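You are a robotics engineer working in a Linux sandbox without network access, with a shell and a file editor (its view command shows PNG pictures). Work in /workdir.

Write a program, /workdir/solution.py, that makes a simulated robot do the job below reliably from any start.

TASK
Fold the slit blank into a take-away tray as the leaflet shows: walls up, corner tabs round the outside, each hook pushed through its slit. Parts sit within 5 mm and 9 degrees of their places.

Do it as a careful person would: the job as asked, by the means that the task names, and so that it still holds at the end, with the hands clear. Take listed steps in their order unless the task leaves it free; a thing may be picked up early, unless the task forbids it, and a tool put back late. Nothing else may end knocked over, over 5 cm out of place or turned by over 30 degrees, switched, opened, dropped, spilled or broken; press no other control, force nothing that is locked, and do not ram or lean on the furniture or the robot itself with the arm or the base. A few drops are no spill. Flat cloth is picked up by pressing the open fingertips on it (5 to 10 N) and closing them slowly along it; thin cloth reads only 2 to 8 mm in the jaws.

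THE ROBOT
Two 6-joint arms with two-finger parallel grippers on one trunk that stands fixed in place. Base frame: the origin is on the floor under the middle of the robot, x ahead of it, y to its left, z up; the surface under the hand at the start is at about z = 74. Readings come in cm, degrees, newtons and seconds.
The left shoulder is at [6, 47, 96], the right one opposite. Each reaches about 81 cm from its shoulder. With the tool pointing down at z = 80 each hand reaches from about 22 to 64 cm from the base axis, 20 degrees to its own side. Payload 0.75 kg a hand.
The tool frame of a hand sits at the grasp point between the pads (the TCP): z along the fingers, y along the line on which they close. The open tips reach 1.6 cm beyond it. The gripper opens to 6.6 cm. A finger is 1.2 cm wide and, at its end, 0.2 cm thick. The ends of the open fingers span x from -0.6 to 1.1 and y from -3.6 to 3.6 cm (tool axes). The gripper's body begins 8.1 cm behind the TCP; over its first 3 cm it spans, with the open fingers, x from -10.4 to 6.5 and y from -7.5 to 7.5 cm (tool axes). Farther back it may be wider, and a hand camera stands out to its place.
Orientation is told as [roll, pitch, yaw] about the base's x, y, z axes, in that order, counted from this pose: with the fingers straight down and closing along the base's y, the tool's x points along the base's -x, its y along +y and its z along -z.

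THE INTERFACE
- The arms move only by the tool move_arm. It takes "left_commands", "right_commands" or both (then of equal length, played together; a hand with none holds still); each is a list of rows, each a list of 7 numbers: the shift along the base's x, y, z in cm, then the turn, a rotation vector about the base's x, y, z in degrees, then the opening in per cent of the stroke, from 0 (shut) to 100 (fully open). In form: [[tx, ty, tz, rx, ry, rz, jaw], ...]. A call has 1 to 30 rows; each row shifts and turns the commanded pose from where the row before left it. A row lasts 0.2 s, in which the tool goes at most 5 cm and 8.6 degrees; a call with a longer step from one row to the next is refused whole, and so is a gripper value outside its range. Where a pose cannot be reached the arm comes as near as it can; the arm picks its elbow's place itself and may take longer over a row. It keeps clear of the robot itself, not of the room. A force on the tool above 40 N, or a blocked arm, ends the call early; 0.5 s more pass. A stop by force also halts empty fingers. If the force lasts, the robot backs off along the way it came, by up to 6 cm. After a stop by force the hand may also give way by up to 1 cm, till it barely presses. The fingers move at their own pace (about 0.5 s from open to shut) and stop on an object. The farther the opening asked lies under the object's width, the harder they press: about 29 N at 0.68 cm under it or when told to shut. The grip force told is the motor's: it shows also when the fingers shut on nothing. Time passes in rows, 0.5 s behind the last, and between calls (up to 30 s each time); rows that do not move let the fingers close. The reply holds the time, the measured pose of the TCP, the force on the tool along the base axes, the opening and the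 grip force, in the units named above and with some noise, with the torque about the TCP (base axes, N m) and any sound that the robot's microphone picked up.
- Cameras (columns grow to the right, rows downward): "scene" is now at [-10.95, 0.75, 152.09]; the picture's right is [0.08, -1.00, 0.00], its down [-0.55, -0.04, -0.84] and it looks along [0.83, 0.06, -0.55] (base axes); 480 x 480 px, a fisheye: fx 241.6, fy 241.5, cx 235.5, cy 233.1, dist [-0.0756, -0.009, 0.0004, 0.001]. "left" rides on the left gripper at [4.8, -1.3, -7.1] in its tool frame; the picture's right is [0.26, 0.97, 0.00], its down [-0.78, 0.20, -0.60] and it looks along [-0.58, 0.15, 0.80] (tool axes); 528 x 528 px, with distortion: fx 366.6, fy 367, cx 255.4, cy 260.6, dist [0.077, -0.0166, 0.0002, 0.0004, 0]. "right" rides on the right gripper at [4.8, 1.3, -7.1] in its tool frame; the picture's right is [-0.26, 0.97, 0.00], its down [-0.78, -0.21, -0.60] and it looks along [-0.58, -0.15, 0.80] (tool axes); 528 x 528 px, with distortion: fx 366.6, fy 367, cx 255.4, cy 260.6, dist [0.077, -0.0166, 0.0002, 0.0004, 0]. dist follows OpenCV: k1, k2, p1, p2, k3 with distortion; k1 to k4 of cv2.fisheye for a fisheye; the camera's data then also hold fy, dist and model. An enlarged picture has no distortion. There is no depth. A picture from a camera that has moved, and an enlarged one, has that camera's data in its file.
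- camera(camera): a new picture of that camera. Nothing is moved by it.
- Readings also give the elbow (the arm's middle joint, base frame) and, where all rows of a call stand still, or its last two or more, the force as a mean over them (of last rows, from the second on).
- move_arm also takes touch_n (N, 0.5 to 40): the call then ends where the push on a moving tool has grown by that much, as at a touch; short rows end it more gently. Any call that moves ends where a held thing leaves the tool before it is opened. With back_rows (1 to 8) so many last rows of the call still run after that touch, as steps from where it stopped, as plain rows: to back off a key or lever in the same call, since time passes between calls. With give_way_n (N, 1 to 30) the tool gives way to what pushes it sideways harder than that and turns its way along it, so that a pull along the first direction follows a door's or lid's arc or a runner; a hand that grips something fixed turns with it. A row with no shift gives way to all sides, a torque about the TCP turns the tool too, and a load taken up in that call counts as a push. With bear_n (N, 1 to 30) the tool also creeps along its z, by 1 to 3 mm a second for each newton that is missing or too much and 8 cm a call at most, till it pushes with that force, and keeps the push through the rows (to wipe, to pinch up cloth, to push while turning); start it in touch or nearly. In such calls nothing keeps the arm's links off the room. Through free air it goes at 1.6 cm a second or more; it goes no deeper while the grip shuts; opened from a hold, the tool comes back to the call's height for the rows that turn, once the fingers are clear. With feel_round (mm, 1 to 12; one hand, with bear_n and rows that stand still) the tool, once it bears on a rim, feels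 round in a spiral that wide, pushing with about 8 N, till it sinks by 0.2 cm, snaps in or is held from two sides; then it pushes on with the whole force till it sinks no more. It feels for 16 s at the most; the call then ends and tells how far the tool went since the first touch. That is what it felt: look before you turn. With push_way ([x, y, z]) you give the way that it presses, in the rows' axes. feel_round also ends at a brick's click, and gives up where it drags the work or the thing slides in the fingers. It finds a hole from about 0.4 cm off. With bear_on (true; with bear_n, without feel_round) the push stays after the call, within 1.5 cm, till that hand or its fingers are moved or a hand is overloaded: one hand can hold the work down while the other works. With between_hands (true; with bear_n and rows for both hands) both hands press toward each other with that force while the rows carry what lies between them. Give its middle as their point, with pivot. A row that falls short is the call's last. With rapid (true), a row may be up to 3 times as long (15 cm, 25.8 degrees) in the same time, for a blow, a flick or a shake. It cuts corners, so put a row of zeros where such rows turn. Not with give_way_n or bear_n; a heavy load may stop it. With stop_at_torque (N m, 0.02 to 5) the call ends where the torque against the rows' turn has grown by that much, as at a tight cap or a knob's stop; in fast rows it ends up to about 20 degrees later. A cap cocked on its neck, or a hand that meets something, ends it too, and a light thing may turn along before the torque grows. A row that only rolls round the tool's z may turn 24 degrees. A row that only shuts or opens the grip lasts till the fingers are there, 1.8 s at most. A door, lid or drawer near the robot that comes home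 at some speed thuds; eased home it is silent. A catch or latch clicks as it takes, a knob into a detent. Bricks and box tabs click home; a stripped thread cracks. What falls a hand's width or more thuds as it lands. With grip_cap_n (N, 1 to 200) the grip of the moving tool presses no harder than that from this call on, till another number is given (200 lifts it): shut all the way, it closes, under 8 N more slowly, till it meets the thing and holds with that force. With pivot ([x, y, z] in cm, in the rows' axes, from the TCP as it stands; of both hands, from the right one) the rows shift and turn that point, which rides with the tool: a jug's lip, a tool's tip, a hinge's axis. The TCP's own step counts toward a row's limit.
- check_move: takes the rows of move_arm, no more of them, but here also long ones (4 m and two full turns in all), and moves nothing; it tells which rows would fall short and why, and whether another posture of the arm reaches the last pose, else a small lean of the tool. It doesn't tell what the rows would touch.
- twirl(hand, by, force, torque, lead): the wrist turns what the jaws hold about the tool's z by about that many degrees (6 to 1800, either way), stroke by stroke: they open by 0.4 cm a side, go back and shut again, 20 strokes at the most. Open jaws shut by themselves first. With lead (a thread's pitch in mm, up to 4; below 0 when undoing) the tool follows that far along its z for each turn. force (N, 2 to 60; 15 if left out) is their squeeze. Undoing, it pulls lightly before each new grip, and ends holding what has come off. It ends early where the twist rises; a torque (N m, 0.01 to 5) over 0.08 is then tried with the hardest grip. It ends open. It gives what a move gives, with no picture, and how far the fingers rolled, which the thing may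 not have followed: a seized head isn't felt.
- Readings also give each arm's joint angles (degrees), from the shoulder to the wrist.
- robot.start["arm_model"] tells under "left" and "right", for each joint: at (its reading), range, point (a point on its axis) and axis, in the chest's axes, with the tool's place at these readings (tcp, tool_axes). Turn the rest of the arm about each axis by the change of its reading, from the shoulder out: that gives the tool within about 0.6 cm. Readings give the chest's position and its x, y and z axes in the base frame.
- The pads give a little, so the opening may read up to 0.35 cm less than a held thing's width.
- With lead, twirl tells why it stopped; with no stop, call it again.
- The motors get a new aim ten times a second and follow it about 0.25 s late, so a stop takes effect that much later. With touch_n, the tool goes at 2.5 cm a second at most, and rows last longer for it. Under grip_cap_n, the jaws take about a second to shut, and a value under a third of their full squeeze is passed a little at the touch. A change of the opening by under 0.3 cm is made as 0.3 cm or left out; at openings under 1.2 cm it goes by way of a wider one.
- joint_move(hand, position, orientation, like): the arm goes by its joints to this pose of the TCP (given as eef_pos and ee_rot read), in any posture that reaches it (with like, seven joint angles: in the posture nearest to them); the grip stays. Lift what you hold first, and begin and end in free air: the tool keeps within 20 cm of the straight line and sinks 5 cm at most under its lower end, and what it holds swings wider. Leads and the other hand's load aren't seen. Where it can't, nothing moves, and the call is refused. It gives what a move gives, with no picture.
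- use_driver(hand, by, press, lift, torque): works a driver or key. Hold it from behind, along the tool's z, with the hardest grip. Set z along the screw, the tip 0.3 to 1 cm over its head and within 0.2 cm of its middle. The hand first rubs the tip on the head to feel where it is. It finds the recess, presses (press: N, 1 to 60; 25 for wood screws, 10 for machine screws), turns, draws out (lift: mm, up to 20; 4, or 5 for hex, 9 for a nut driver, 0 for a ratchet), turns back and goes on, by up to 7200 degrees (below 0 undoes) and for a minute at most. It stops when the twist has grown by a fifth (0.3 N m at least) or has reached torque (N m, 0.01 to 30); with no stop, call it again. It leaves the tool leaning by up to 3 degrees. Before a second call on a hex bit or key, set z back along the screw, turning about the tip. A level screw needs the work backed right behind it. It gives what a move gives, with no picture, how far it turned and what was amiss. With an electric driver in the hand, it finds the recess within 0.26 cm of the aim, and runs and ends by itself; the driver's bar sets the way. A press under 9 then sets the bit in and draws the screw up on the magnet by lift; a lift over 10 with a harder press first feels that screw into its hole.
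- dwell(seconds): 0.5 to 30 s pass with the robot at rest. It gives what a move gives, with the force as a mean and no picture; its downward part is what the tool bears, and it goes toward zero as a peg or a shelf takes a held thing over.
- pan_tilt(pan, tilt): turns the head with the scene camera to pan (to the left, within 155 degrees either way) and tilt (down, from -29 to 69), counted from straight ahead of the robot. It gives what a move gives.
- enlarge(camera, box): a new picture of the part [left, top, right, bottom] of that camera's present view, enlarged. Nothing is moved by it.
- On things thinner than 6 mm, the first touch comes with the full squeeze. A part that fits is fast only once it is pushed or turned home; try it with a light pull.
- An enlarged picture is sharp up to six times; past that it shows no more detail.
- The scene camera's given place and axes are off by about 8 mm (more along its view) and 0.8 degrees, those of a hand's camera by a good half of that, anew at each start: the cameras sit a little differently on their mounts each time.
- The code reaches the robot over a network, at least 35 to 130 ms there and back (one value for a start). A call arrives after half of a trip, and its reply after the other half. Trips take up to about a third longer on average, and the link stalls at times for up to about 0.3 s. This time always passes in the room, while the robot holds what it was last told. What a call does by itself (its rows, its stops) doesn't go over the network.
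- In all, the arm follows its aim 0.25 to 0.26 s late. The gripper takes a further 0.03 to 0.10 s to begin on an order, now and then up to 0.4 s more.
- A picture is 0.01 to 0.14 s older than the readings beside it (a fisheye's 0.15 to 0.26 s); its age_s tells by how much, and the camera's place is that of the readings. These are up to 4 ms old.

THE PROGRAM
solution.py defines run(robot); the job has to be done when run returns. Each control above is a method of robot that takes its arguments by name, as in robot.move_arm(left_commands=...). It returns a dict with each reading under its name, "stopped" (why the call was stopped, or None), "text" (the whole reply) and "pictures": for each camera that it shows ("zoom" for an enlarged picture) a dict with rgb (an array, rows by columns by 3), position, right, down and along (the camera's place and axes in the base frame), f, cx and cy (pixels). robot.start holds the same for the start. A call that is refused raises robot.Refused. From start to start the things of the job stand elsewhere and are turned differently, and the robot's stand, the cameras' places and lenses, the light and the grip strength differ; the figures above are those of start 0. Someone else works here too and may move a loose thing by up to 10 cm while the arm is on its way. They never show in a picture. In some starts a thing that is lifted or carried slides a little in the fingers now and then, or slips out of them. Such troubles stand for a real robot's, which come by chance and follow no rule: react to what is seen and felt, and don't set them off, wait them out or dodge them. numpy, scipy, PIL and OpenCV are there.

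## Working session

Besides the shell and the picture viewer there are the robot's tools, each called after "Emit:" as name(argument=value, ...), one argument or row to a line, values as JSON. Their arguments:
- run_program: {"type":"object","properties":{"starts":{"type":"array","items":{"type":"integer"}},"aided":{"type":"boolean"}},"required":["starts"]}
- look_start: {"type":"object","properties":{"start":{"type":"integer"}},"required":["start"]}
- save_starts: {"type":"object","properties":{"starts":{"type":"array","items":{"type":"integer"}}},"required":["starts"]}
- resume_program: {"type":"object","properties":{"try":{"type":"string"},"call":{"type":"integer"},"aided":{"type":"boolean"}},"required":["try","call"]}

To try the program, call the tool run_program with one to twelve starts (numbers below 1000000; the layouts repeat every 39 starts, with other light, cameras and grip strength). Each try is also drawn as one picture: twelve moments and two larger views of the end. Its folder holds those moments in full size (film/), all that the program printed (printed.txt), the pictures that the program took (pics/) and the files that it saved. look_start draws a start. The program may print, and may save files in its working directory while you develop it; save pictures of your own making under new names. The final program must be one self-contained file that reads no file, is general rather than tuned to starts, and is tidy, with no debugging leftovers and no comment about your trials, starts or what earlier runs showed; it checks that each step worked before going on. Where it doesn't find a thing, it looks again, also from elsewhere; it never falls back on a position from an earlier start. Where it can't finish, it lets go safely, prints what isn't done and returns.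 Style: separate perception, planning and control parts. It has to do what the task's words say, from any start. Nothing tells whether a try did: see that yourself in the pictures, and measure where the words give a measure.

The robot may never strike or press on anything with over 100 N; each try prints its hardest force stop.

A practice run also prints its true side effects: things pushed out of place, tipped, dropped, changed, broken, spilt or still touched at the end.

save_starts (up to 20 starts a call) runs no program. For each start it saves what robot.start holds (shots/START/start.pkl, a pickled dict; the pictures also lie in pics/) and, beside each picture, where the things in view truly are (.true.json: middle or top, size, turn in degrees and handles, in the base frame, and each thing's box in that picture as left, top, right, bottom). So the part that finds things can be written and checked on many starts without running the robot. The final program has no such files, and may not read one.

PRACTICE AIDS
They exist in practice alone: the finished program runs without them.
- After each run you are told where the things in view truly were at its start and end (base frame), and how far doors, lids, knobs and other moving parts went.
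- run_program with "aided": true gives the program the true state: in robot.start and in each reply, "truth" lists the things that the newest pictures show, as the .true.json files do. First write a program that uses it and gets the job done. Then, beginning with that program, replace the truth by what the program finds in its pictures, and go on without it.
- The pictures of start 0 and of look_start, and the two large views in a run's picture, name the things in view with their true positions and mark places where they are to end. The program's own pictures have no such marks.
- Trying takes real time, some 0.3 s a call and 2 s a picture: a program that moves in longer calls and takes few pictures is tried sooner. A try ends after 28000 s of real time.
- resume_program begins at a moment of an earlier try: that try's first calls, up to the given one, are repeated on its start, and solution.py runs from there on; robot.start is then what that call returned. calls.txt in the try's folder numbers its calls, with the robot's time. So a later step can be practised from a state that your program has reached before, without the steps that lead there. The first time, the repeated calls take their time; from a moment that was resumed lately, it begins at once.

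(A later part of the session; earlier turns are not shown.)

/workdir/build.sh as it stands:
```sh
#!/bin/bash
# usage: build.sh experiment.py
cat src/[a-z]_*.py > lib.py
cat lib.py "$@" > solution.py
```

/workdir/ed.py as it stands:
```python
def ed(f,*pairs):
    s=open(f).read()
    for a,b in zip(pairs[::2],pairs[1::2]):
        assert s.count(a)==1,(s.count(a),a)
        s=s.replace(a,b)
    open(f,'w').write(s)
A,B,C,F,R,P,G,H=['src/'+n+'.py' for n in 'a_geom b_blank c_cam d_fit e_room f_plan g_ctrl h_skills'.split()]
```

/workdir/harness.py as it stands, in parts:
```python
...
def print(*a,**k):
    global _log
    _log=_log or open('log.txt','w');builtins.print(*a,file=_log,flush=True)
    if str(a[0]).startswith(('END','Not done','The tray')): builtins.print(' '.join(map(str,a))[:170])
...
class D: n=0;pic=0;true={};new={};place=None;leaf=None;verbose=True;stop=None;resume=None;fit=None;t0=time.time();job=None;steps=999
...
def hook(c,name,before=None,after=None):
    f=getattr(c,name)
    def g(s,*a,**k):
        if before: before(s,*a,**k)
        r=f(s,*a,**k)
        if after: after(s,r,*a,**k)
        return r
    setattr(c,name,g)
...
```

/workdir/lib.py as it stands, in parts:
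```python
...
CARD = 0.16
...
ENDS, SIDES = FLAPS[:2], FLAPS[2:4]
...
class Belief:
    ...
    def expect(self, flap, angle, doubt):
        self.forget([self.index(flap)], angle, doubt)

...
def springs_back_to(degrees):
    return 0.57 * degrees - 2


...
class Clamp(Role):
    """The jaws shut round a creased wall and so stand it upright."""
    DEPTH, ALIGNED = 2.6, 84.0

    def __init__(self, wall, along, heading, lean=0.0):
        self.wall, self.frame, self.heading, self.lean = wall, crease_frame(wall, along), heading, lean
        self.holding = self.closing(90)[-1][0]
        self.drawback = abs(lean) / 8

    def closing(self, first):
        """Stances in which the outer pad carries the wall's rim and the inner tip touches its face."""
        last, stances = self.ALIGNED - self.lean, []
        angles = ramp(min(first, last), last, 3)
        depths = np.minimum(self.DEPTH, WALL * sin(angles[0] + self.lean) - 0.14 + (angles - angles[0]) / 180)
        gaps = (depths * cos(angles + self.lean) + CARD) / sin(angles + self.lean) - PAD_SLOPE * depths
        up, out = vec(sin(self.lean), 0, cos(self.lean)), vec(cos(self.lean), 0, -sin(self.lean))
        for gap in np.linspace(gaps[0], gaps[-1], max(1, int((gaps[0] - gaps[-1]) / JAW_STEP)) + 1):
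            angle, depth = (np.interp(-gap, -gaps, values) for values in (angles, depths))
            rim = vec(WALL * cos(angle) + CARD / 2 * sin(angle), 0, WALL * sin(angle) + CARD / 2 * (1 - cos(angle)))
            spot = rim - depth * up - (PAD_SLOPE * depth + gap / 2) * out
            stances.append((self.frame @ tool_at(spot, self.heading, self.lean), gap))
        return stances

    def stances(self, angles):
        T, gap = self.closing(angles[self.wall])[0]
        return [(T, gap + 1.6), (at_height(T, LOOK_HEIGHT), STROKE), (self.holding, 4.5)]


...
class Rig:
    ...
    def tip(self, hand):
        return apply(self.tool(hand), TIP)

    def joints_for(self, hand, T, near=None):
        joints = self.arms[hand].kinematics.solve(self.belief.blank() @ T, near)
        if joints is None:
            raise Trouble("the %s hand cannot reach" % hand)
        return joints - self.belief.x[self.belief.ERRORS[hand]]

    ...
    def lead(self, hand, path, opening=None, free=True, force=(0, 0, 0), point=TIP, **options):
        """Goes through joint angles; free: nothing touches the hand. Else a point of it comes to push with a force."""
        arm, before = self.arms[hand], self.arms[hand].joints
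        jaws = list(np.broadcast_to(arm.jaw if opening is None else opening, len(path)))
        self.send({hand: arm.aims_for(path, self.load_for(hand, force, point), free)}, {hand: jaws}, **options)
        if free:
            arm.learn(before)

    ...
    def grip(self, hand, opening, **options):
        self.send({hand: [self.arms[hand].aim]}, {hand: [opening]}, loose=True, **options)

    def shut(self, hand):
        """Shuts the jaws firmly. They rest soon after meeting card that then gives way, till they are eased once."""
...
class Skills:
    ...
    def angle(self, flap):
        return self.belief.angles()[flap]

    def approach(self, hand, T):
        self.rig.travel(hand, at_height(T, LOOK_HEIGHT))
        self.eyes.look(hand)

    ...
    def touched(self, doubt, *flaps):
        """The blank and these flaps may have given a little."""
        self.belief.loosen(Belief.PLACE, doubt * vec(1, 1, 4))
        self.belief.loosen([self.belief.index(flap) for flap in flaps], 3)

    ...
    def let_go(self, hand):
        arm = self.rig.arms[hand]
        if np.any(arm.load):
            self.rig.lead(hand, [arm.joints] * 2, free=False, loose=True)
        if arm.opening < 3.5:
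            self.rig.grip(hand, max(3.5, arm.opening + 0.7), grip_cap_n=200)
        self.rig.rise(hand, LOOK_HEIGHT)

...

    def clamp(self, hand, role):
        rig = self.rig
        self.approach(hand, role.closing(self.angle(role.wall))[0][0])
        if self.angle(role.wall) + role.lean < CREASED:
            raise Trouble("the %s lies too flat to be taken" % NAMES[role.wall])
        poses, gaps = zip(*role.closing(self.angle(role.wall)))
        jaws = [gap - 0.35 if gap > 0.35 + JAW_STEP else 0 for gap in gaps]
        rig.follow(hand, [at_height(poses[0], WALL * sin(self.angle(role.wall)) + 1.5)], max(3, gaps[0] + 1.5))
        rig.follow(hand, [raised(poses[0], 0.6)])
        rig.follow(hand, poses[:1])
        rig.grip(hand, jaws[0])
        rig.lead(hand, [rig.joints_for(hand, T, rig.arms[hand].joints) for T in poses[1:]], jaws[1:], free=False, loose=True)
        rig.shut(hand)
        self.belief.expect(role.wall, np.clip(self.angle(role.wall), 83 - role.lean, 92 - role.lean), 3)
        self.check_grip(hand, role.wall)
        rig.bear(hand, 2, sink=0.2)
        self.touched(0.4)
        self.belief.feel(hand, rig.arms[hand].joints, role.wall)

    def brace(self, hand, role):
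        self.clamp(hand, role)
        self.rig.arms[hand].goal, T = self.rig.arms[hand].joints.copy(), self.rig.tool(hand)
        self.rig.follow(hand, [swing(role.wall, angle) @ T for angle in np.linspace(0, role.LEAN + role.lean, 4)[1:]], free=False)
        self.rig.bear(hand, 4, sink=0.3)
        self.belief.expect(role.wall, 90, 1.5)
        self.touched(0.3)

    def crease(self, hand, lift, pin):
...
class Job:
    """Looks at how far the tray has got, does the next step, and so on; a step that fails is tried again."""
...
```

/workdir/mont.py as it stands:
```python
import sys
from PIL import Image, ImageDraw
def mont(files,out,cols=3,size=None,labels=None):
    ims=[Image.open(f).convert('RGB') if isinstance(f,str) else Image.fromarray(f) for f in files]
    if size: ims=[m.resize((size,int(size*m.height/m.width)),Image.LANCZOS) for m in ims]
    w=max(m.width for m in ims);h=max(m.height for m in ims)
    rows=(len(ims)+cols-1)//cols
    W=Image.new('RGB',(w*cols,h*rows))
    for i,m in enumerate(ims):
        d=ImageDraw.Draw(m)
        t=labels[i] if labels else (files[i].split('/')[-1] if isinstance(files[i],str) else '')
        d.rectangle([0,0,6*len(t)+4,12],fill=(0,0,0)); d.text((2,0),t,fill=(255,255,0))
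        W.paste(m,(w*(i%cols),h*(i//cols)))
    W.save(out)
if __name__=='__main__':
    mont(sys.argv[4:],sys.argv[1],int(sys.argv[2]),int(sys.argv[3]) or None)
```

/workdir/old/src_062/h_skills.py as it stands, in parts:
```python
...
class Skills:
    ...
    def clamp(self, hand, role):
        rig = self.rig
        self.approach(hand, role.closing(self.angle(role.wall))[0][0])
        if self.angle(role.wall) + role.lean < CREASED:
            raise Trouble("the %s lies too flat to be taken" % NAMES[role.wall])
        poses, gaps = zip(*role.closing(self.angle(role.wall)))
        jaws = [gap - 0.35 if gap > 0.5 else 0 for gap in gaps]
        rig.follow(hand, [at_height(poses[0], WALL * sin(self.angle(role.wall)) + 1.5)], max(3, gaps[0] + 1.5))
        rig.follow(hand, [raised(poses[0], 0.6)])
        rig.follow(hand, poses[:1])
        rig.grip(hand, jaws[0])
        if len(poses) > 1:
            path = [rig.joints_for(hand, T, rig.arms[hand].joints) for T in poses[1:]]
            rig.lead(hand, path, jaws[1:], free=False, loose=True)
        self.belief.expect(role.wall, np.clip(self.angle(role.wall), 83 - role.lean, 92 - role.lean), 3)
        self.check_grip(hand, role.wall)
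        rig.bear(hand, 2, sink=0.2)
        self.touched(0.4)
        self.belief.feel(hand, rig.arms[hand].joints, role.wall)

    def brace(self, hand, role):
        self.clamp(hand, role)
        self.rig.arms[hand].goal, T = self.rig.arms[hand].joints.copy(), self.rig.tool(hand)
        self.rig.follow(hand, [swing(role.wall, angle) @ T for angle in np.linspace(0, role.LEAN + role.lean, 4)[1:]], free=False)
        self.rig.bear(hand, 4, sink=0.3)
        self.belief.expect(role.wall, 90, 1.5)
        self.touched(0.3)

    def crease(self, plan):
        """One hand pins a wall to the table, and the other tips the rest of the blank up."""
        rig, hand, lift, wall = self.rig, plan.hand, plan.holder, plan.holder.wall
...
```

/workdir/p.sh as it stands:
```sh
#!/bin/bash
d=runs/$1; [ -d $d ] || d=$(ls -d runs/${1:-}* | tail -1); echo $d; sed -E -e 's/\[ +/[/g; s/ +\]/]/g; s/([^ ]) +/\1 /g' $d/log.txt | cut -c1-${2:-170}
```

View /workdir/m0.png

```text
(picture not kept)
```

```bash
cd /workdir && cat src/d_fit.py
```

```text
# ---------------------------------------------------------------- perception: the blank's pose and folds

class Outline:
    """Points on the blank's cut edges and creases."""

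    def __init__(self):
        points, normals, owner, crease = [], [], [], []
        for index, panel in enumerate(PANELS.values()):
            for edge in panel.cut + ([panel.root] if panel.parent else []):
                a, b = edge
                length = np.linalg.norm(b - a)
                count = int(max(3, length / (0.16 if length < 3.5 else 0.4)))
                margin = min(0.25, 0.13 / length)
                for share in np.linspace(margin, 1 - margin, count):
                    points.append([*(a + share * (b - a)), CARD / 2])
                    normals.append([(b - a)[1] / length, -(b - a)[0] / length, 0])
                    owner.append(index)
                    crease.append(edge is panel.root)
        self.points, self.normals, self.owner, self.crease = map(np.array, (points, normals, owner, crease))

    @staticmethod
    def placed(frames, points, owner):
        T = np.array(list(frames.values()))[owner]
        return np.einsum("nij,nj->ni", T[:, :3, :3], points) + T[:, :3, 3]

    @staticmethod
    def turned(frames, vectors, owner):
        return np.einsum("nij,nj->ni", np.array(list(frames.values()))[owner, :3, :3], vectors)

    @staticmethod
    def first_hit(frames, eye, targets, skip):
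        """For rays from the eye through the targets: at what share of the way they first meet another panel."""
        nearest = np.full(len(targets), np.inf)
        for index, (name, panel) in enumerate(PANELS.items()):
            back = inverse(frames[name])
            start = apply(back, eye)
            ray = apply(back, targets) - start
            share = (CARD / 2 - start[2]) / np.where(np.abs(ray[:, 2]) < 1e-9, 1e-9, ray[:, 2])
            spot = start[:2] + share[:, None] * ray[:, :2]
            crossings = np.zeros(len(targets), int)
            for ring in panel.rings:
                a, b = ring[:, None], np.roll(ring, -1, axis=0)[:, None]
                spans = (a[..., 1] > spot[:, 1]) != (b[..., 1] > spot[:, 1])
                rise = np.where(spans, b[..., 1] - a[..., 1], 1)
                crossings += (spans & (spot[:, 0] < a[..., 0] + (spot[:, 1] - a[..., 1]) / rise
                                       * (b[..., 0] - a[..., 0]))).sum(axis=0)
            hit = (crossings % 2 == 1) & (share > 0) & (skip != index)
            nearest[hit] = np.minimum(nearest, share)[hit]
        return nearest


OUTLINE = Outline()


class Belief:
    """What is known of the blank (pose, crease angles) and of the errors in the robot's readings.

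    One Gaussian over all of it; each picture narrows it by fitting the blank's outline.
    """
    PLACE, ANGLES = np.array([0, 1, 5]), np.arange(6, 18)
    ERRORS = {"left": np.arange(18, 24), "right": np.arange(24, 30), "scene": np.arange(30, 36)}
    JOINT_DOUBT = vec(0.6, 0.8, 0.8, 1.5, 1.5, 2.5)
    SCENE_DOUBT = vec(0.6, 0.6, 0.8, 0.6, 0.6, 0.6)

    def __init__(self, kinematics):
        self.kinematics = kinematics
        self.mounts, self.tints = {}, {}
        self.x = np.r_[0, 0, TABLE, 0, 0, -90, np.zeros(30)]
        self.P = np.diag(np.r_[30, 30, 0.1, 0.02, 0.02, 90, np.full(12, 0.3),
                               self.JOINT_DOUBT, self.JOINT_DOUBT, self.SCENE_DOUBT]**2)

    def copy(self):
        twin = Belief(self.kinematics)
        twin.mounts, twin.tints, twin.x, twin.P = self.mounts, self.tints, self.x.copy(), self.P.copy()
        return twin

    def blank(self, x=None):
        x = self.x if x is None else x
        return pose(from_rotvec((x[3], x[4], 0)) @ turn(UP, x[5]), x[:3])

    def place(self):
        return self.x[self.PLACE]

    def index(self, flap):
        return self.ANGLES[FLAPS.index(flap)]

    def angles(self):
        return dict(zip(FLAPS, self.x[self.ANGLES]))

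    def frames(self, x=None):
        x = self.x if x is None else x
        T = self.blank(x)
        return {name: T @ frame for name, frame in fold(x[self.ANGLES]).items()}

    def tool(self, hand, joints, x=None):
        x = self.x if x is None else x
        return self.kinematics[hand].forward(joints + x[self.ERRORS[hand]])

    def camera(self, source, picture, joints=None, x=None):
        x = self.x if x is None else x
        if source == "scene":
            return nudged(picture.pose, x[self.ERRORS["scene"]])
        return self.tool(source, joints[source], x) @ self.mounts[source]

    def loosen(self, indices, doubt):
        self.P[indices, indices] += np.square(doubt)

    def loosen_hand(self, hand, joints, share):
        """The errors of an arm's readings change as it moves."""
        back = np.linalg.pinv(self.kinematics[hand].jacobian(joints), 0.02)
        errors = self.ERRORS[hand]
        self.P[np.ix_(errors, errors)] += back @ np.diag((share * vec(0.3, 0.3, 0.3, 1, 1, 1))**2) @ back.T

    def forget(self, indices, values, doubt):
        self.x[indices] = values
        self.P[indices, :] = 0
        self.P[:, indices] = 0
        self.P[indices, indices] = np.square(doubt)

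    def expect(self, flap, angle, doubt):
        self.forget([self.index(flap)], angle, doubt)

    def observe(self, forecast, measured, doubt):
        """Takes in measurements, given how they follow from the state."""
        expected = forecast(self.x)
        J = np.column_stack([(forecast(self.x + step) - expected) / 0.01 for step in 0.01 * np.eye(len(self.x))])
        gain = self.P @ J.T @ np.linalg.inv(J @ self.P @ J.T + doubt**2 * np.eye(len(J)))
        self.x, self.P = self.x + gain @ (measured - expected), self.P - gain @ J @ self.P

    def feel(self, hand, joints, flap):
        """Takes in that a flap lies between the shut fingertips."""
        line = TIP + np.outer((-2, 2), (1, 0, 0))
        self.observe(lambda x: apply(inverse(self.frames(x)[flap]) @ self.tool(hand, joints, x), line)[:, 2], CARD / 2, 0.08)


class View:
    """A picture, sorted into card, table and what is left out: the robot, the leaflet and any further shapes."""
    PLATE = np.array([(x, y, z) for x, z in ((PLATE_FRONT, PLATE_BOTTOM), (PLATE_FRONT, PLATE_TOP), (-5, PLATE_TOP))
                      for y in (0, 4)], float)

    def __init__(self, belief, picture, source, joints, openings, leaflet=None, shapes=()):
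        self.picture, self.source, self.joints = picture, source, joints
        self.back = inverse(belief.camera(source, picture, joints))
        self.hidden = np.zeros(picture.grey.shape, np.uint8)
        tools = {hand: belief.tool(hand, joints[hand]) for hand in HANDS}
        for hand, tool in tools.items():
            self.hide_hand(hand, tool, openings[hand])
        for y in range(-56, 56, 4):
            self.hide(self.PLATE + vec(0, y, 0))
        for shape in shapes:
            self.hide(shape)
        if leaflet is not None:
            face = apply(on_table(leaflet), leaflet_points(np.linspace(-1, 1, 9), np.linspace(0, 1, 6))).reshape(9, 6, 3)
            for i, j in np.ndindex(8, 5):
                self.hide(face[i:i + 2, j:j + 2].reshape(4, 3))
        self.hidden = cv2.dilate(self.hidden, np.ones((5, 5) if source == "scene" else (13, 13), np.uint8))
        if source == "scene":
            grey_spots = [(x, y, PLATE_TOP) for x in (8, 12, 14, 15.5) for y in range(-30, 31, 3)]
        else:
            grey_spots = apply(tools[source], [finger_section(openings[source], side, height)[:2].mean(axis=0)
                                               for side in (1, -1) for height in np.linspace(1.2, 3, 15)])
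        uv = self.pixels(grey_spots)
        uv = uv[picture.inside(uv)]
        tint = cv2.GaussianBlur(picture.brown, (0, 0), 1.0)
        if len(uv) >= 20:
            belief.tints[source] = np.clip(np.median(sample(tint, uv)), -0.05, 0.04)
        tint -= belief.tints.get(source, 0.0)
        self.card, self.table = (tint > 0.05) & (self.hidden == 0), (tint < -0.04) & (self.hidden == 0)

    def pixels(self, points):
        return self.picture.pixels(apply(self.back, points))

    def fill(self, mask, points):
        X = apply(self.back, points)
        if (X[:, 2] > np.hypot(X[:, 0], X[:, 1]) / 2).any():
            cv2.fillConvexPoly(mask, cv2.convexHull(np.rint(self.picture.pixels(X)).astype(np.int32)), 1)

    def hide(self, points):
        self.fill(self.hidden, points)

    def hide_hand(self, hand, tool, opening):
        slack = 0 if hand == self.source else 0.5
        around = np.array([(i, j, k) for i in (1, -1) for j in (1, -1) for k in (1, -1)])
        for side in (1, -1):
            finger = np.vstack([finger_section(opening, side, height) for height in (0, 2, 4, 5.5, 6.5)])
            self.hide(apply(tool, (finger[:, None] + slack * around).reshape(-1, 3)))
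        if hand != self.source:
            for ball in hand_balls(hand, opening):
                self.hide(apply(tool, ball[:3] + (ball[3] + slack) * around))


class EdgeFit:
    """A belief fitted to one view: the state, how many of its edges were found, and how many pixels gainsay it."""
    RANGES = {"end": (0, 108), "side": (0, 96), "tab": (-16, 96), "hook": (-8, 108)}

    def __init__(self, belief, view):
        self.belief, self.view, self.picture = belief, view, view.picture
        self.free = np.r_[0:18, belief.ERRORS[view.source]]
        self.x, self.P, self.count, self.shown = belief.x, belief.P, 0, 0
        self.refine(*self.rough(belief.x.copy()))
        self.card, self.table = self.evidence()
        self.mismatch = self.gainsaying(self.silhouette(self.x, PANELS))

    def camera(self, x):
        return self.belief.camera(self.view.source, self.picture, self.view.joints, x)

    def project(self, x, points, owner):
        return self.picture.pixels(apply(inverse(self.camera(x)), OUTLINE.placed(self.belief.frames(x), points, owner)))

    def edges(self, x, border=4):
        """The outline's points that stand against the table: place on their panels, pixels and pixel normals."""
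        frames, camera = self.belief.frames(x), self.camera(x)
        eye, back = camera[:3, 3], inverse(camera)
        world = OUTLINE.placed(frames, OUTLINE.points, OUTLINE.owner)
        keep = self.picture.inside(self.picture.pixels(apply(back, world)), border)
        keep &= ~OUTLINE.crease | (np.r_[0, x[Belief.ANGLES]][OUTLINE.owner] > 15)
        world, points, owner = world[keep], OUTLINE.points[keep], OUTLINE.owner[keep]
        outward = OUTLINE.turned(frames, OUTLINE.normals[keep], owner)
        face = OUTLINE.turned(frames, np.tile(UP, (len(owner), 1)), owner)
        tangent = np.cross(face, outward)
        ray = world - eye
        ray /= np.linalg.norm(ray, axis=1)[:, None]
        across = np.cross(tangent, ray)
        length = np.linalg.norm(across, axis=1)
        across *= (np.sign((across * outward).sum(axis=1)) / (length + 1e-9))[:, None]
        rim = np.sign((across * face).sum(axis=1))
        cut_seen = (outward * ray).sum(axis=1) < 0
        points = points + np.outer(rim * np.where(cut_seen, 0.3, 0.5) * CARD, UP)
        world = OUTLINE.placed(frames, points, owner)
        good = length > 0.3
        for offset, beyond in ((-0.08, 0.998), (0.1, np.inf), (0.2, np.inf)):
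            share = OUTLINE.first_hit(frames, eye, world + offset * across, owner)
            good &= (share >= beyond) | (OUTLINE.crease[keep] & (offset < 0) & (share > 0.97))
        uv = self.picture.pixels(apply(back, world))
        along = self.picture.pixels(apply(back, world + 0.01 * tangent)) - uv
        out = self.picture.pixels(apply(back, world + 0.01 * across)) - uv
        normal = np.c_[-along[:, 1], along[:, 0]] / (np.linalg.norm(along, axis=1)[:, None] + 1e-9)
        normal *= np.sign((normal * out).sum(axis=1))[:, None]
        return points[good], owner[good], uv[good], normal[good]

    def jacobian(self, x, points, owner, uv):
        J = np.zeros((len(uv), 2, len(x)))
        for k in self.free:
            moved = x.copy()
            moved[k] += 0.01
            J[:, :, k] = (self.project(moved, points, owner) - uv) / 0.01
        return J

    def rough(self, x):
        """A search through the belief's range for the state whose outline has card inside and table outside."""
        rng = np.random.default_rng(0)
        points, owner, uv, normal = self.edges(x, border=-30)
        if len(uv) < 10:
            return x, 4.0
        J = self.jacobian(x, points, owner, uv)
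        root = np.linalg.cholesky(self.belief.P + 1e-10 * np.eye(len(x)))
        _, size, ways = np.linalg.svd((J @ root).reshape(-1, len(x)), full_matrices=False)
        size = size / np.sqrt(len(uv))
        ways = ways[:max(1, int((size > 0.7).sum()))]
        moves = (J @ root @ ways.T).astype(np.float32)
        mean, spread, width = np.zeros(len(ways)), np.eye(len(ways)) * 1.4, size[0]
        for _ in range(10):
            blur = float(np.clip(width / 3, 1.5, 10))
            smooth = cv2.GaussianBlur(self.picture.brown, (0, 0), blur)
            shown = cv2.GaussianBlur(self.view.hidden.astype(np.float32), (0, 0), blur / 2) < 0.2
            gx, gy = (np.pad(-blur * np.gradient(smooth, axis=a)[1:-1, 1:-1], 1) * shown for a in (1, 0))
            tries = mean + rng.standard_normal((900, len(ways))) @ spread.T
            at = np.rint(uv[:, :, None] + moves @ tries.T.astype(np.float32))
            at = np.clip(at, 0, self.picture.size - 1).astype(int)
            step = gx[at[:, 1], at[:, 0]] * normal[:, :1] + gy[at[:, 1], at[:, 0]] * normal[:, 1:]
            score = np.clip(step / 0.08, -1, 1).sum(axis=0) - 0.5 * (tries**2).sum(axis=1)
            best = tries[np.argsort(-score)[:50]]
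            mean = best.mean(axis=0)
            spread = np.linalg.cholesky(1.3 * np.atleast_2d(np.cov(best.T)) + 1e-8 * np.eye(len(ways)))
            width = np.sqrt(np.square(moves @ spread).sum() / len(uv))
            if width < 2.5:
                break
        return x + root @ ways.T @ mean, width

    def match(self, uv, normal, reach):
        """Offset along each normal to the nearest step from card to table, and whether there is one."""
        colour, offsets = steps_along(self.picture.brown, uv, normal, reach)
        score = colour / 0.035
        offset, _ = best_step(np.minimum(score, 3 + 0.3 * score) * np.exp(-0.5 * (offsets / reach)**2), offsets)
        height = score[np.arange(len(uv)), np.abs(offsets - offset[:, None]).argmin(axis=1)]
        spot = uv + offset[:, None] * normal
        return offset, (height > 1) & (sample(self.view.hidden, spot) == 0) & self.picture.inside(spot)

    def refine(self, x, width):
        information = np.linalg.inv(self.belief.P)
        for reach in (np.clip(3 * width, 10, 20), 8, 6, 4, 3, 3):
            points, owner, uv, normal = self.edges(x)
            if len(uv) < 10:
                return
            shown = sample(self.view.hidden, uv) == 0
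            offset, found = self.match(uv, normal, reach)
            J = np.einsum("nik,ni->nk", self.jacobian(x, points, owner, uv), normal)
            change = np.zeros(len(x))
            for _ in range(6):
                weight = (found & shown) / 2.0**2 / (1 + ((offset - J @ change) / (reach / 3))**2)
                H = (J.T * weight) @ J + information
                change = np.linalg.solve(H, (J.T * weight) @ offset - information @ (x - self.belief.x))
            x = x + change
        P = np.linalg.inv(H)
        self.x, self.P = x, (P + P.T) / 2
        self.count = int((found & shown & (np.abs(offset - J @ change) < 2)).sum())
        self.shown = int(shown.sum())

    def evidence(self):
        """Sure card that hangs together with the blank, and sure table where the blank could be, at half size."""
        near = np.zeros_like(self.view.hidden)
        blank = inverse(self.view.back) @ inverse(self.camera(self.x)) @ self.belief.blank(self.x)
        block = np.array([(i, j, k) for i in (0, 5.2) for j in (0, 5.3) for k in (0, 4)])
        for i, j in np.ndindex(8, 6):
            self.view.fill(near, apply(blank, block + vec(5.2 * (i - 4), 5.3 * (j - 3), 0)))
        lit = self.picture.grey > 0.3 * np.percentile(self.picture.grey[::4, ::4], 80)
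        card, table = (cv2.erode(kind * near, np.ones((5, 5), np.uint8))[::2, ::2].copy()
                       for kind in (self.view.card & lit, self.view.table))
        patches = cv2.connectedComponents(card)[1]
        return card * np.isin(patches, patches[self.silhouette(self.x, PANELS) > 0]), table

    def silhouette(self, x, names):
        mask = np.zeros(self.view.hidden[::2, ::2].shape, np.uint8)
        frames, back = self.belief.frames(x), inverse(self.camera(x))
        for name in names:
            T = back @ frames[name]
            rims = [self.picture.pixels(apply(T, rim + np.linspace(-0.5, 0.5, 5)[:, None, None] * CARD * UP))
                    for rim in PANELS[name].rims]
            for layer in zip(*rims):
                cv2.fillPoly(mask, [np.rint(4 * rim).astype(np.int32) for rim in layer], 1, shift=3)
        return mask

    def gainsaying(self, mask):
        return cv2.countNonZero(mask & self.table) + cv2.countNonZero(self.card & ~mask)

    def wrong_flap(self):
        """The flap that at another angle would explain the picture much better, and that angle; else None."""
        best, found = 0.8 * self.mismatch - 25, None
        for flap in [flap for flap in FLAPS if not tied(flap, self.belief.angles())]:
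            family = [flap]
            for name in FLAPS:
                if PANELS[name].parent in family:
                    family.append(name)
            rest = self.silhouette(self.x, [name for name in PANELS if name not in family]) if best > 0 else None
            x = self.x.copy()
            for angle in ramp(*self.RANGES[flap[0]], 4) if best > 0 else ():
                x[self.belief.index(flap)] = angle
                mismatch = self.gainsaying(rest | self.silhouette(x, family))
                mismatch += 0.2 * abs(angle - self.x[self.belief.index(flap)])
                if mismatch < best:
                    best, found = mismatch, (flap, angle)
        return found

    def good(self):
        return (self.count > max(80, 0.85 * self.shown)
                or self.count > 0.6 * self.shown - 12 and self.mismatch < 150 + 2 * self.count)


def fit_blank(belief, view):
    """The best fit to a view; flaps that it gainsays are sought through their whole range."""
    best = EdgeFit(belief, view)
    for _ in range(4):
        wrong = best.wrong_flap()
        if wrong is None:
            break
        trial = best.belief.copy()
        trial.expect(*wrong, 5)
        fit = EdgeFit(trial, view)
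        if fit.mismatch >= best.mismatch or fit.shown - fit.count > best.shown - best.count + 10:
            break
        best = fit
    return best
```

```bash
cd /workdir && cat refit.py; for d in runs/071_*; do grep -B3 -A1 ' BAD ' $d/log.txt | sed -E 's/ +/ /g' | cut -c1-130 | sed "s/^/${d: -2} /"; done
```

```text
"""refit.py RUN v [v...]: refit saved looks offline; m0.png shows overlays with classes"""
import sys,os,pickle,glob,builtins
os.environ['OMP_NUM_THREADS']='1'
exec(open('lib.py').read());_plain=fit_blank;exec(open('harness.py').read());print=builtins.print;fit_blank=_plain
from dev import load
from mont import mont
st=pickle.load(open('shots/0/start.pkl','rb'));K={h:Kinematics(st,h) for h in HANDS}
def picfile(run,call):
    calls=[int(l.split()[0]) for l in open(run+'/calls.txt') if 'camera' in l or 'enlarge' in l]
    pics=sorted(glob.glob(run+'/pics/*.png'),key=lambda f:int(os.path.basename(f).split('_')[0]))
    return pics[calls.index(call)-len(calls)]
def case(f):
    d=pickle.load(open(f,'rb'));B=Belief(K);B.x,B.P,B.mounts,B.tints=d['x'],d['P'],d['mounts'],d['tints']
    p=Picture(load(picfile(os.path.dirname(f),d['call'])))
    return d,B,View(B,p,d['source'],d['joints'],d['openings'],d['leaflet'],d.get('shapes',()))
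def classes(f):
    im=overlay(f);m=f.silhouette(f.x,PANELS);up=lambda a:cv2.resize(a,im.shape[:2],interpolation=0)>0
    im[up(m&f.table)]=(0,0,255);im[up(f.card&~m&1)]=(255,160,0);return im
if __name__=='__main__':
    ims=[];lab=[]
    for a in sys.argv[1:]:
        if '_' in a: run=sorted(glob.glob('runs/%s'%a.replace('_','_start')))[0];continue
        d,B,v=case('%s/f%03d.pkl'%(run,int(a)));f=fit_blank(B,v);sd=np.sqrt(np.diag(f.P))
        print(a,f.good(),f.count,f.shown,f.mismatch,'tint %.3f'%B.tints[d['source']],' '.join('%s=%.0f>%.0f~%.0f/%.0f'%(SHORT[k],B.x[i],f.x[i],sd[i],d['true'].get(k,np.nan)) for k in FLAPS for i in [B.index(k)] if abs(f.x[i]-B.x[i])>1 or abs(f.x[i]-d['new'].get(k,f.x[i]))>3))
        ims.append(classes(f));lab.append(a)
    mont(ims,'m0.png',min(len(ims),4 if len(ims)>3 else 3),400 if len(ims)>3 else 500,lab)
50  v79 R 78/84 m1 d[ 0.01 -0. -0.05] E+=88/95
50  v80 R 80/88 m0 d[0.02 0.03 0.11] E+=88/95
50  SOUND 704 heard: click
50  v81 R BAD 38/52 m311 d[ 0.2 -0.01 -0.05] E+=87/90 T++=91/90
50 Trying again: the right hand does not see the blank where it was
52  CUT 716 stopped in row 1 (right hand): the held thing left the tool; the commanded pose is now the
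52  shut w0.10 [ 8.04 10.89 0.95] 29.2
52  v80 L 77/87 m235 d[ 0.05 -0.25 0.21] E-=88/94
52  v81 L BAD 66/87 m664 d[0.1 0. 0.03] E-=88/94
52 Trying again: the left hand does not see the blank where it was
58  v67 R 155/158 m0 d[-0.12 -0.03 -0. ] E-=90/94
58  shut w0.12 [ 8.09 -11.03 1.07] 25.0
58  v68 L 74/85 m106 d[-0.09 -0.41 -0.17] E-=90/94
58  v69 L BAD 70/80 m315 d[0.13 0.03 0.19] E-=90/94
58 Trying again: the left hand does not see the blank where it was
60  v104 R 72/74 m0 d[ 0. 0.03 -0.06] T++=30/29 H++=49/47
60  + square the back right hook m1.0 Curl-1
60  v105 R 83/86 m4 d[0.25 0.09 0.03] 
60  v106 R BAD 39/92 m55 d[-0.24 -0.06 0.05] 
60 Trying again: the right hand does not see the blank where it was
```

```bash
cd /workdir && python3 - <<'EOF'
from ed import *
ed(H,'''    def clamp(self, hand, role):
        rig = self.rig
        self.approach(hand, role.closing''','''    def enclose(self, hand, role):
        """Lowers the open jaws over a wall and closes them; tells whether it stood steep enough to get in deep."""
        rig = self.rig
        self.approach(hand, role.closing''',
'''        rig.lead(hand, [rig.joints_for(hand, T, rig.arms[hand].joints) for T in poses[1:]], jaws[1:], free=False, loose=True)
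        rig.shut(hand)
''','''        path = [rig.joints_for(hand, T, rig.arms[hand].joints) for T in poses[1:]]
        rig.lead(hand, path, jaws[1:], free=False, loose=True)
        return self.angle(role.wall) + role.lean > role.STEEP

    def clamp(self, hand, role):
        """A wall that is held near its rim would slip out of eased jaws, so it is taken anew once it stands steeper."""
        rig = self.rig
        for last in (False, False, True):
            if self.enclose(hand, role) or last:
                break
            rig.grip(hand, 0)
            if rig.arms[hand].squeeze > rig.FIRM and rig.arms[hand].opening < 2 * CARD:
                break
            self.let_go(hand)
            self.belief.expect(role.wall, springs_back_to(80), 5)
            self.touched(0.4, *[("tab", k, role.wall[1]) for k in (1, -1) if role.wall in SIDES])
        rig.shut(hand)
''',
'''        self.belief.expect(role.wall, 90, 1.5)
        self.touched(0.3)
''','''        self.belief.expect(role.wall, 90, 1.5)
        self.touched(0.3, *ENDS)
''')
ed(P,"DEPTH, ALIGNED = 2.6, 84.0","DEPTH, STEEP, ALIGNED = 2.6, 40.0, 84.0")
EOF
cat > opt.py <<'EOF'
Job.ROUNDS=2
D.resume=('071_start47',318)
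D.steps=1
hook(Skills,'enclose',after=lambda s,r,h,role:print('    enclosed',r,'a%.0f w%.2f q%.0f'%(s.angle(role.wall),s.rig.arms[h].opening,s.rig.arms[h].squeeze),s.rig.tip(h)))
EOF
./build.sh harness.py opt.py
```

```text
(no output)
```

Emit:
resume_program(
  try="071_start47",
  call=318,
  aided=true,
)

```text
start 47: the program ran to its end; ended at 567 s after 41 calls; force stops 0; side effects: none; picture: runs/074_start47/film.png
truly, at the start (base frame, cm): slit tray blank middle [42.9, 13.2, 74.1], turned -101.0 degrees; slit tray blank left end wall middle [46.1, 29.9, 74.1], turned to 0.0 degrees (shut 90.0, open 0.0); slit tray blank front left corner tab middle [33.4, 32.2, 74.1], turned to 0.0 degrees (shut 90.0, open 0.0); slit tray blank back left hook middle [59.2, 29.5, 74.1], turned to 0.0 degrees (shut 90.0, open 0.0); slit tray blank back left corner tab middle [58.8, 27.3, 74.1], turned to 0.0 degrees (shut 90.0, open 0.0); slit tray blank right end wall middle [39.7, -3.4, 74.1], turned to 0.0 degrees (shut 90.0, open 0.0); slit tray blank front right corner tab middle [27.0, -0.8, 74.1], turned to 0.0 degrees (shut 90.0, open 0.0); slit tray blank front side wall middle [30.4, 15.7, 74.1], turned to 0.0 degrees (shut 90.0, open 0.0); slit tray blank back side wall middle [55.5, 10.8, 74.1], turned to 0.0 degrees (shut 90.0, open 0.0); slit tray blank back right corner tab middle [52.4, -5.7, 74.1], turned to 0.0 degrees (shut 90.0, open 0.0); slit tray blank back right hook middle [52.0, -7.9, 74.1], turned to 0.0 degrees (shut 90.0, open 0.0); tray leaflet middle [73.5, 4.9, 87.3], turned -95.0 degrees
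truly, at the end (base frame, cm): slit tray blank middle [39.9, -2.8, 74.1], turned -60.0 degrees; slit tray blank front right hook middle [40.0, -24.2, 76.8], turned to -0.0 degrees (shut 90.0, open 0.0); slit tray blank front right corner tab middle [38.3, -23.0, 76.1], turned to 29.4 degrees (shut 90.0, open 0.0); slit tray blank back left hook middle [39.6, 17.9, 77.2], turned to -0.0 degrees (shut 90.0, open 0.0); slit tray blank back left corner tab middle [41.4, 17.1, 76.3], turned to 42.8 degrees (shut 90.0, open 0.0); slit tray blank left end wall middle [32.4, 10.1, 76.0], turned to 94.4 degrees (shut 90.0, open 0.0); slit tray blank right end wall middle [47.6, -15.7, 76.0], turned to 89.9 degrees (shut 90.0, open 0.0); slit tray blank front side wall middle [29.5, -8.9, 75.6], turned to 50.4 degrees (shut 90.0, open 0.0); slit tray blank front left hook middle [22.0, 7.6, 77.2], turned to 0.0 degrees (shut 90.0, open 0.0); slit tray blank front left corner tab middle [21.8, 5.6, 76.3], turned to 42.4 degrees (shut 90.0, open 0.0); slit tray blank back right hook middle [58.6, -13.3, 76.8], turned to -0.0 degrees (shut 90.0, open 0.0); slit tray blank back right corner tab middle [58.3, -11.2, 76.2], turned to 29.3 degrees (shut 90.0, open 0.0); slit tray blank back side wall middle [50.3, 3.3, 75.6], turned to 51.4 degrees (shut 90.0, open 0.0)
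truly, parts that move: slit tray blank left end wall turns from 90 (shut) to 0 (open) degrees: 0 at the start, 0 to 94.4 on the way, 94.4 at the end; slit tray blank front left corner tab turns from 90 (shut) to 0 (open) degrees: 0 at the start, 0 to 42.5 on the way, 42.4 at the end; slit tray blank back left hook turns from 90 (shut) to 0 (open) degrees: 0 at the start, 0 to 0 on the way, -0 at the end; slit tray blank back left corner tab turns from 90 (shut) to 0 (open) degrees: 0 at the start, 0 to 42.8 on the way, 42.8 at the end; slit tray blank right end wall turns from 90 (shut) to 0 (open) degrees: 0 at the start, 0 to 89.9 on the way, 89.9 at the end; slit tray blank front right corner tab turns from 90 (shut) to 0 (open) degrees: 0 at the start, 0 to 29.5 on the way, 29.4 at the end; slit tray blank front side wall turns from 90 (shut) to 0 (open) degrees: 0 at the start, 0 to 50.8 on the way, 50.4 at the end; slit tray blank back side wall turns from 90 (shut) to 0 (open) degrees: 0 at the start, 0 to 90.9 on the way, 51.4 at the end
END calls 359 pics 4 117s E+=90 E-=94 S+=51 S-=50 T++=29 T+-=29 T-+=43 T--=42 H++=-0 H+-=-0 H-+=-0 H--=0
```

```bash
cd /workdir && ./p.sh 074 220
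```

```text
runs/074_start47
    v0 S 520/539 m1 at [41.2 -1.7 -62.2] err [0.1 0. -0.2] leaf [74.2 5.2 -94.1] E+=91/90 E-=94/94 S+=31/31 S-=48/51 T++=30/29 T+-=30/30 T-+=43/43 T--=43/42
== [318] raise the back side wall m2.0 left Brace(S+,9,90,0) - (8s)
    v1 L 173/181 m0 d[0.38 0.16 -0.] 
    enclosed False a30 w0.29 q10 [-8.79 11.13 2.07]
    v2 L 163/175 m0 d[0.08 1.15 -0.05] S+=40/41 T++=29/29
    enclosed True a40 w0.43 q4 [-8.91 11.27 1.46]
    shut w0.14 [-8.88 11.16 1.48] 20.8
    v3 S 516/531 m0 at [40. -2.8 -59.7] err [0.1 0. 0.3] leaf [1. 0.1 -0.4] E+=92/90 E-=94/94 S+=52/51 S-=48/50 T++=29/29 T+-=30/29 T-+=42/43 T--=43/42
== [356] bend the front right hook m0.6 left Brace(S-,-4,-90,0) Twist-1 (117s)
halted
{'dwell': 4, 'cameras': 1, 'enlarges': 2, 'move_arm': 100, 'cameral': 1} cpu 3
END calls 359 pics 4 117s E+=90 E-=94 S+=51 S-=50 T++=29 T+-=29 T-+=43 T--=42 H++=-0 H+-=-0 H-+=-0 H--=0
```

```bash
cd /workdir && python3 - <<'EOF'
from ed import *
ed(H,'self.touched(0.4, *[("tab"','self.touched(0.8, *[("tab"')
EOF
cat > opt.py <<'EOF'
Job.ROUNDS=50
hook(Skills,'enclose',after=lambda s,r,h,role:r or print('    enclosed','a%.0f w%.2f q%.0f'%(s.angle(role.wall),s.rig.arms[h].opening,s.rig.arms[h].squeeze),s.rig.tip(h)))
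EOF
./build.sh harness.py opt.py
```

```text
(no output)
```

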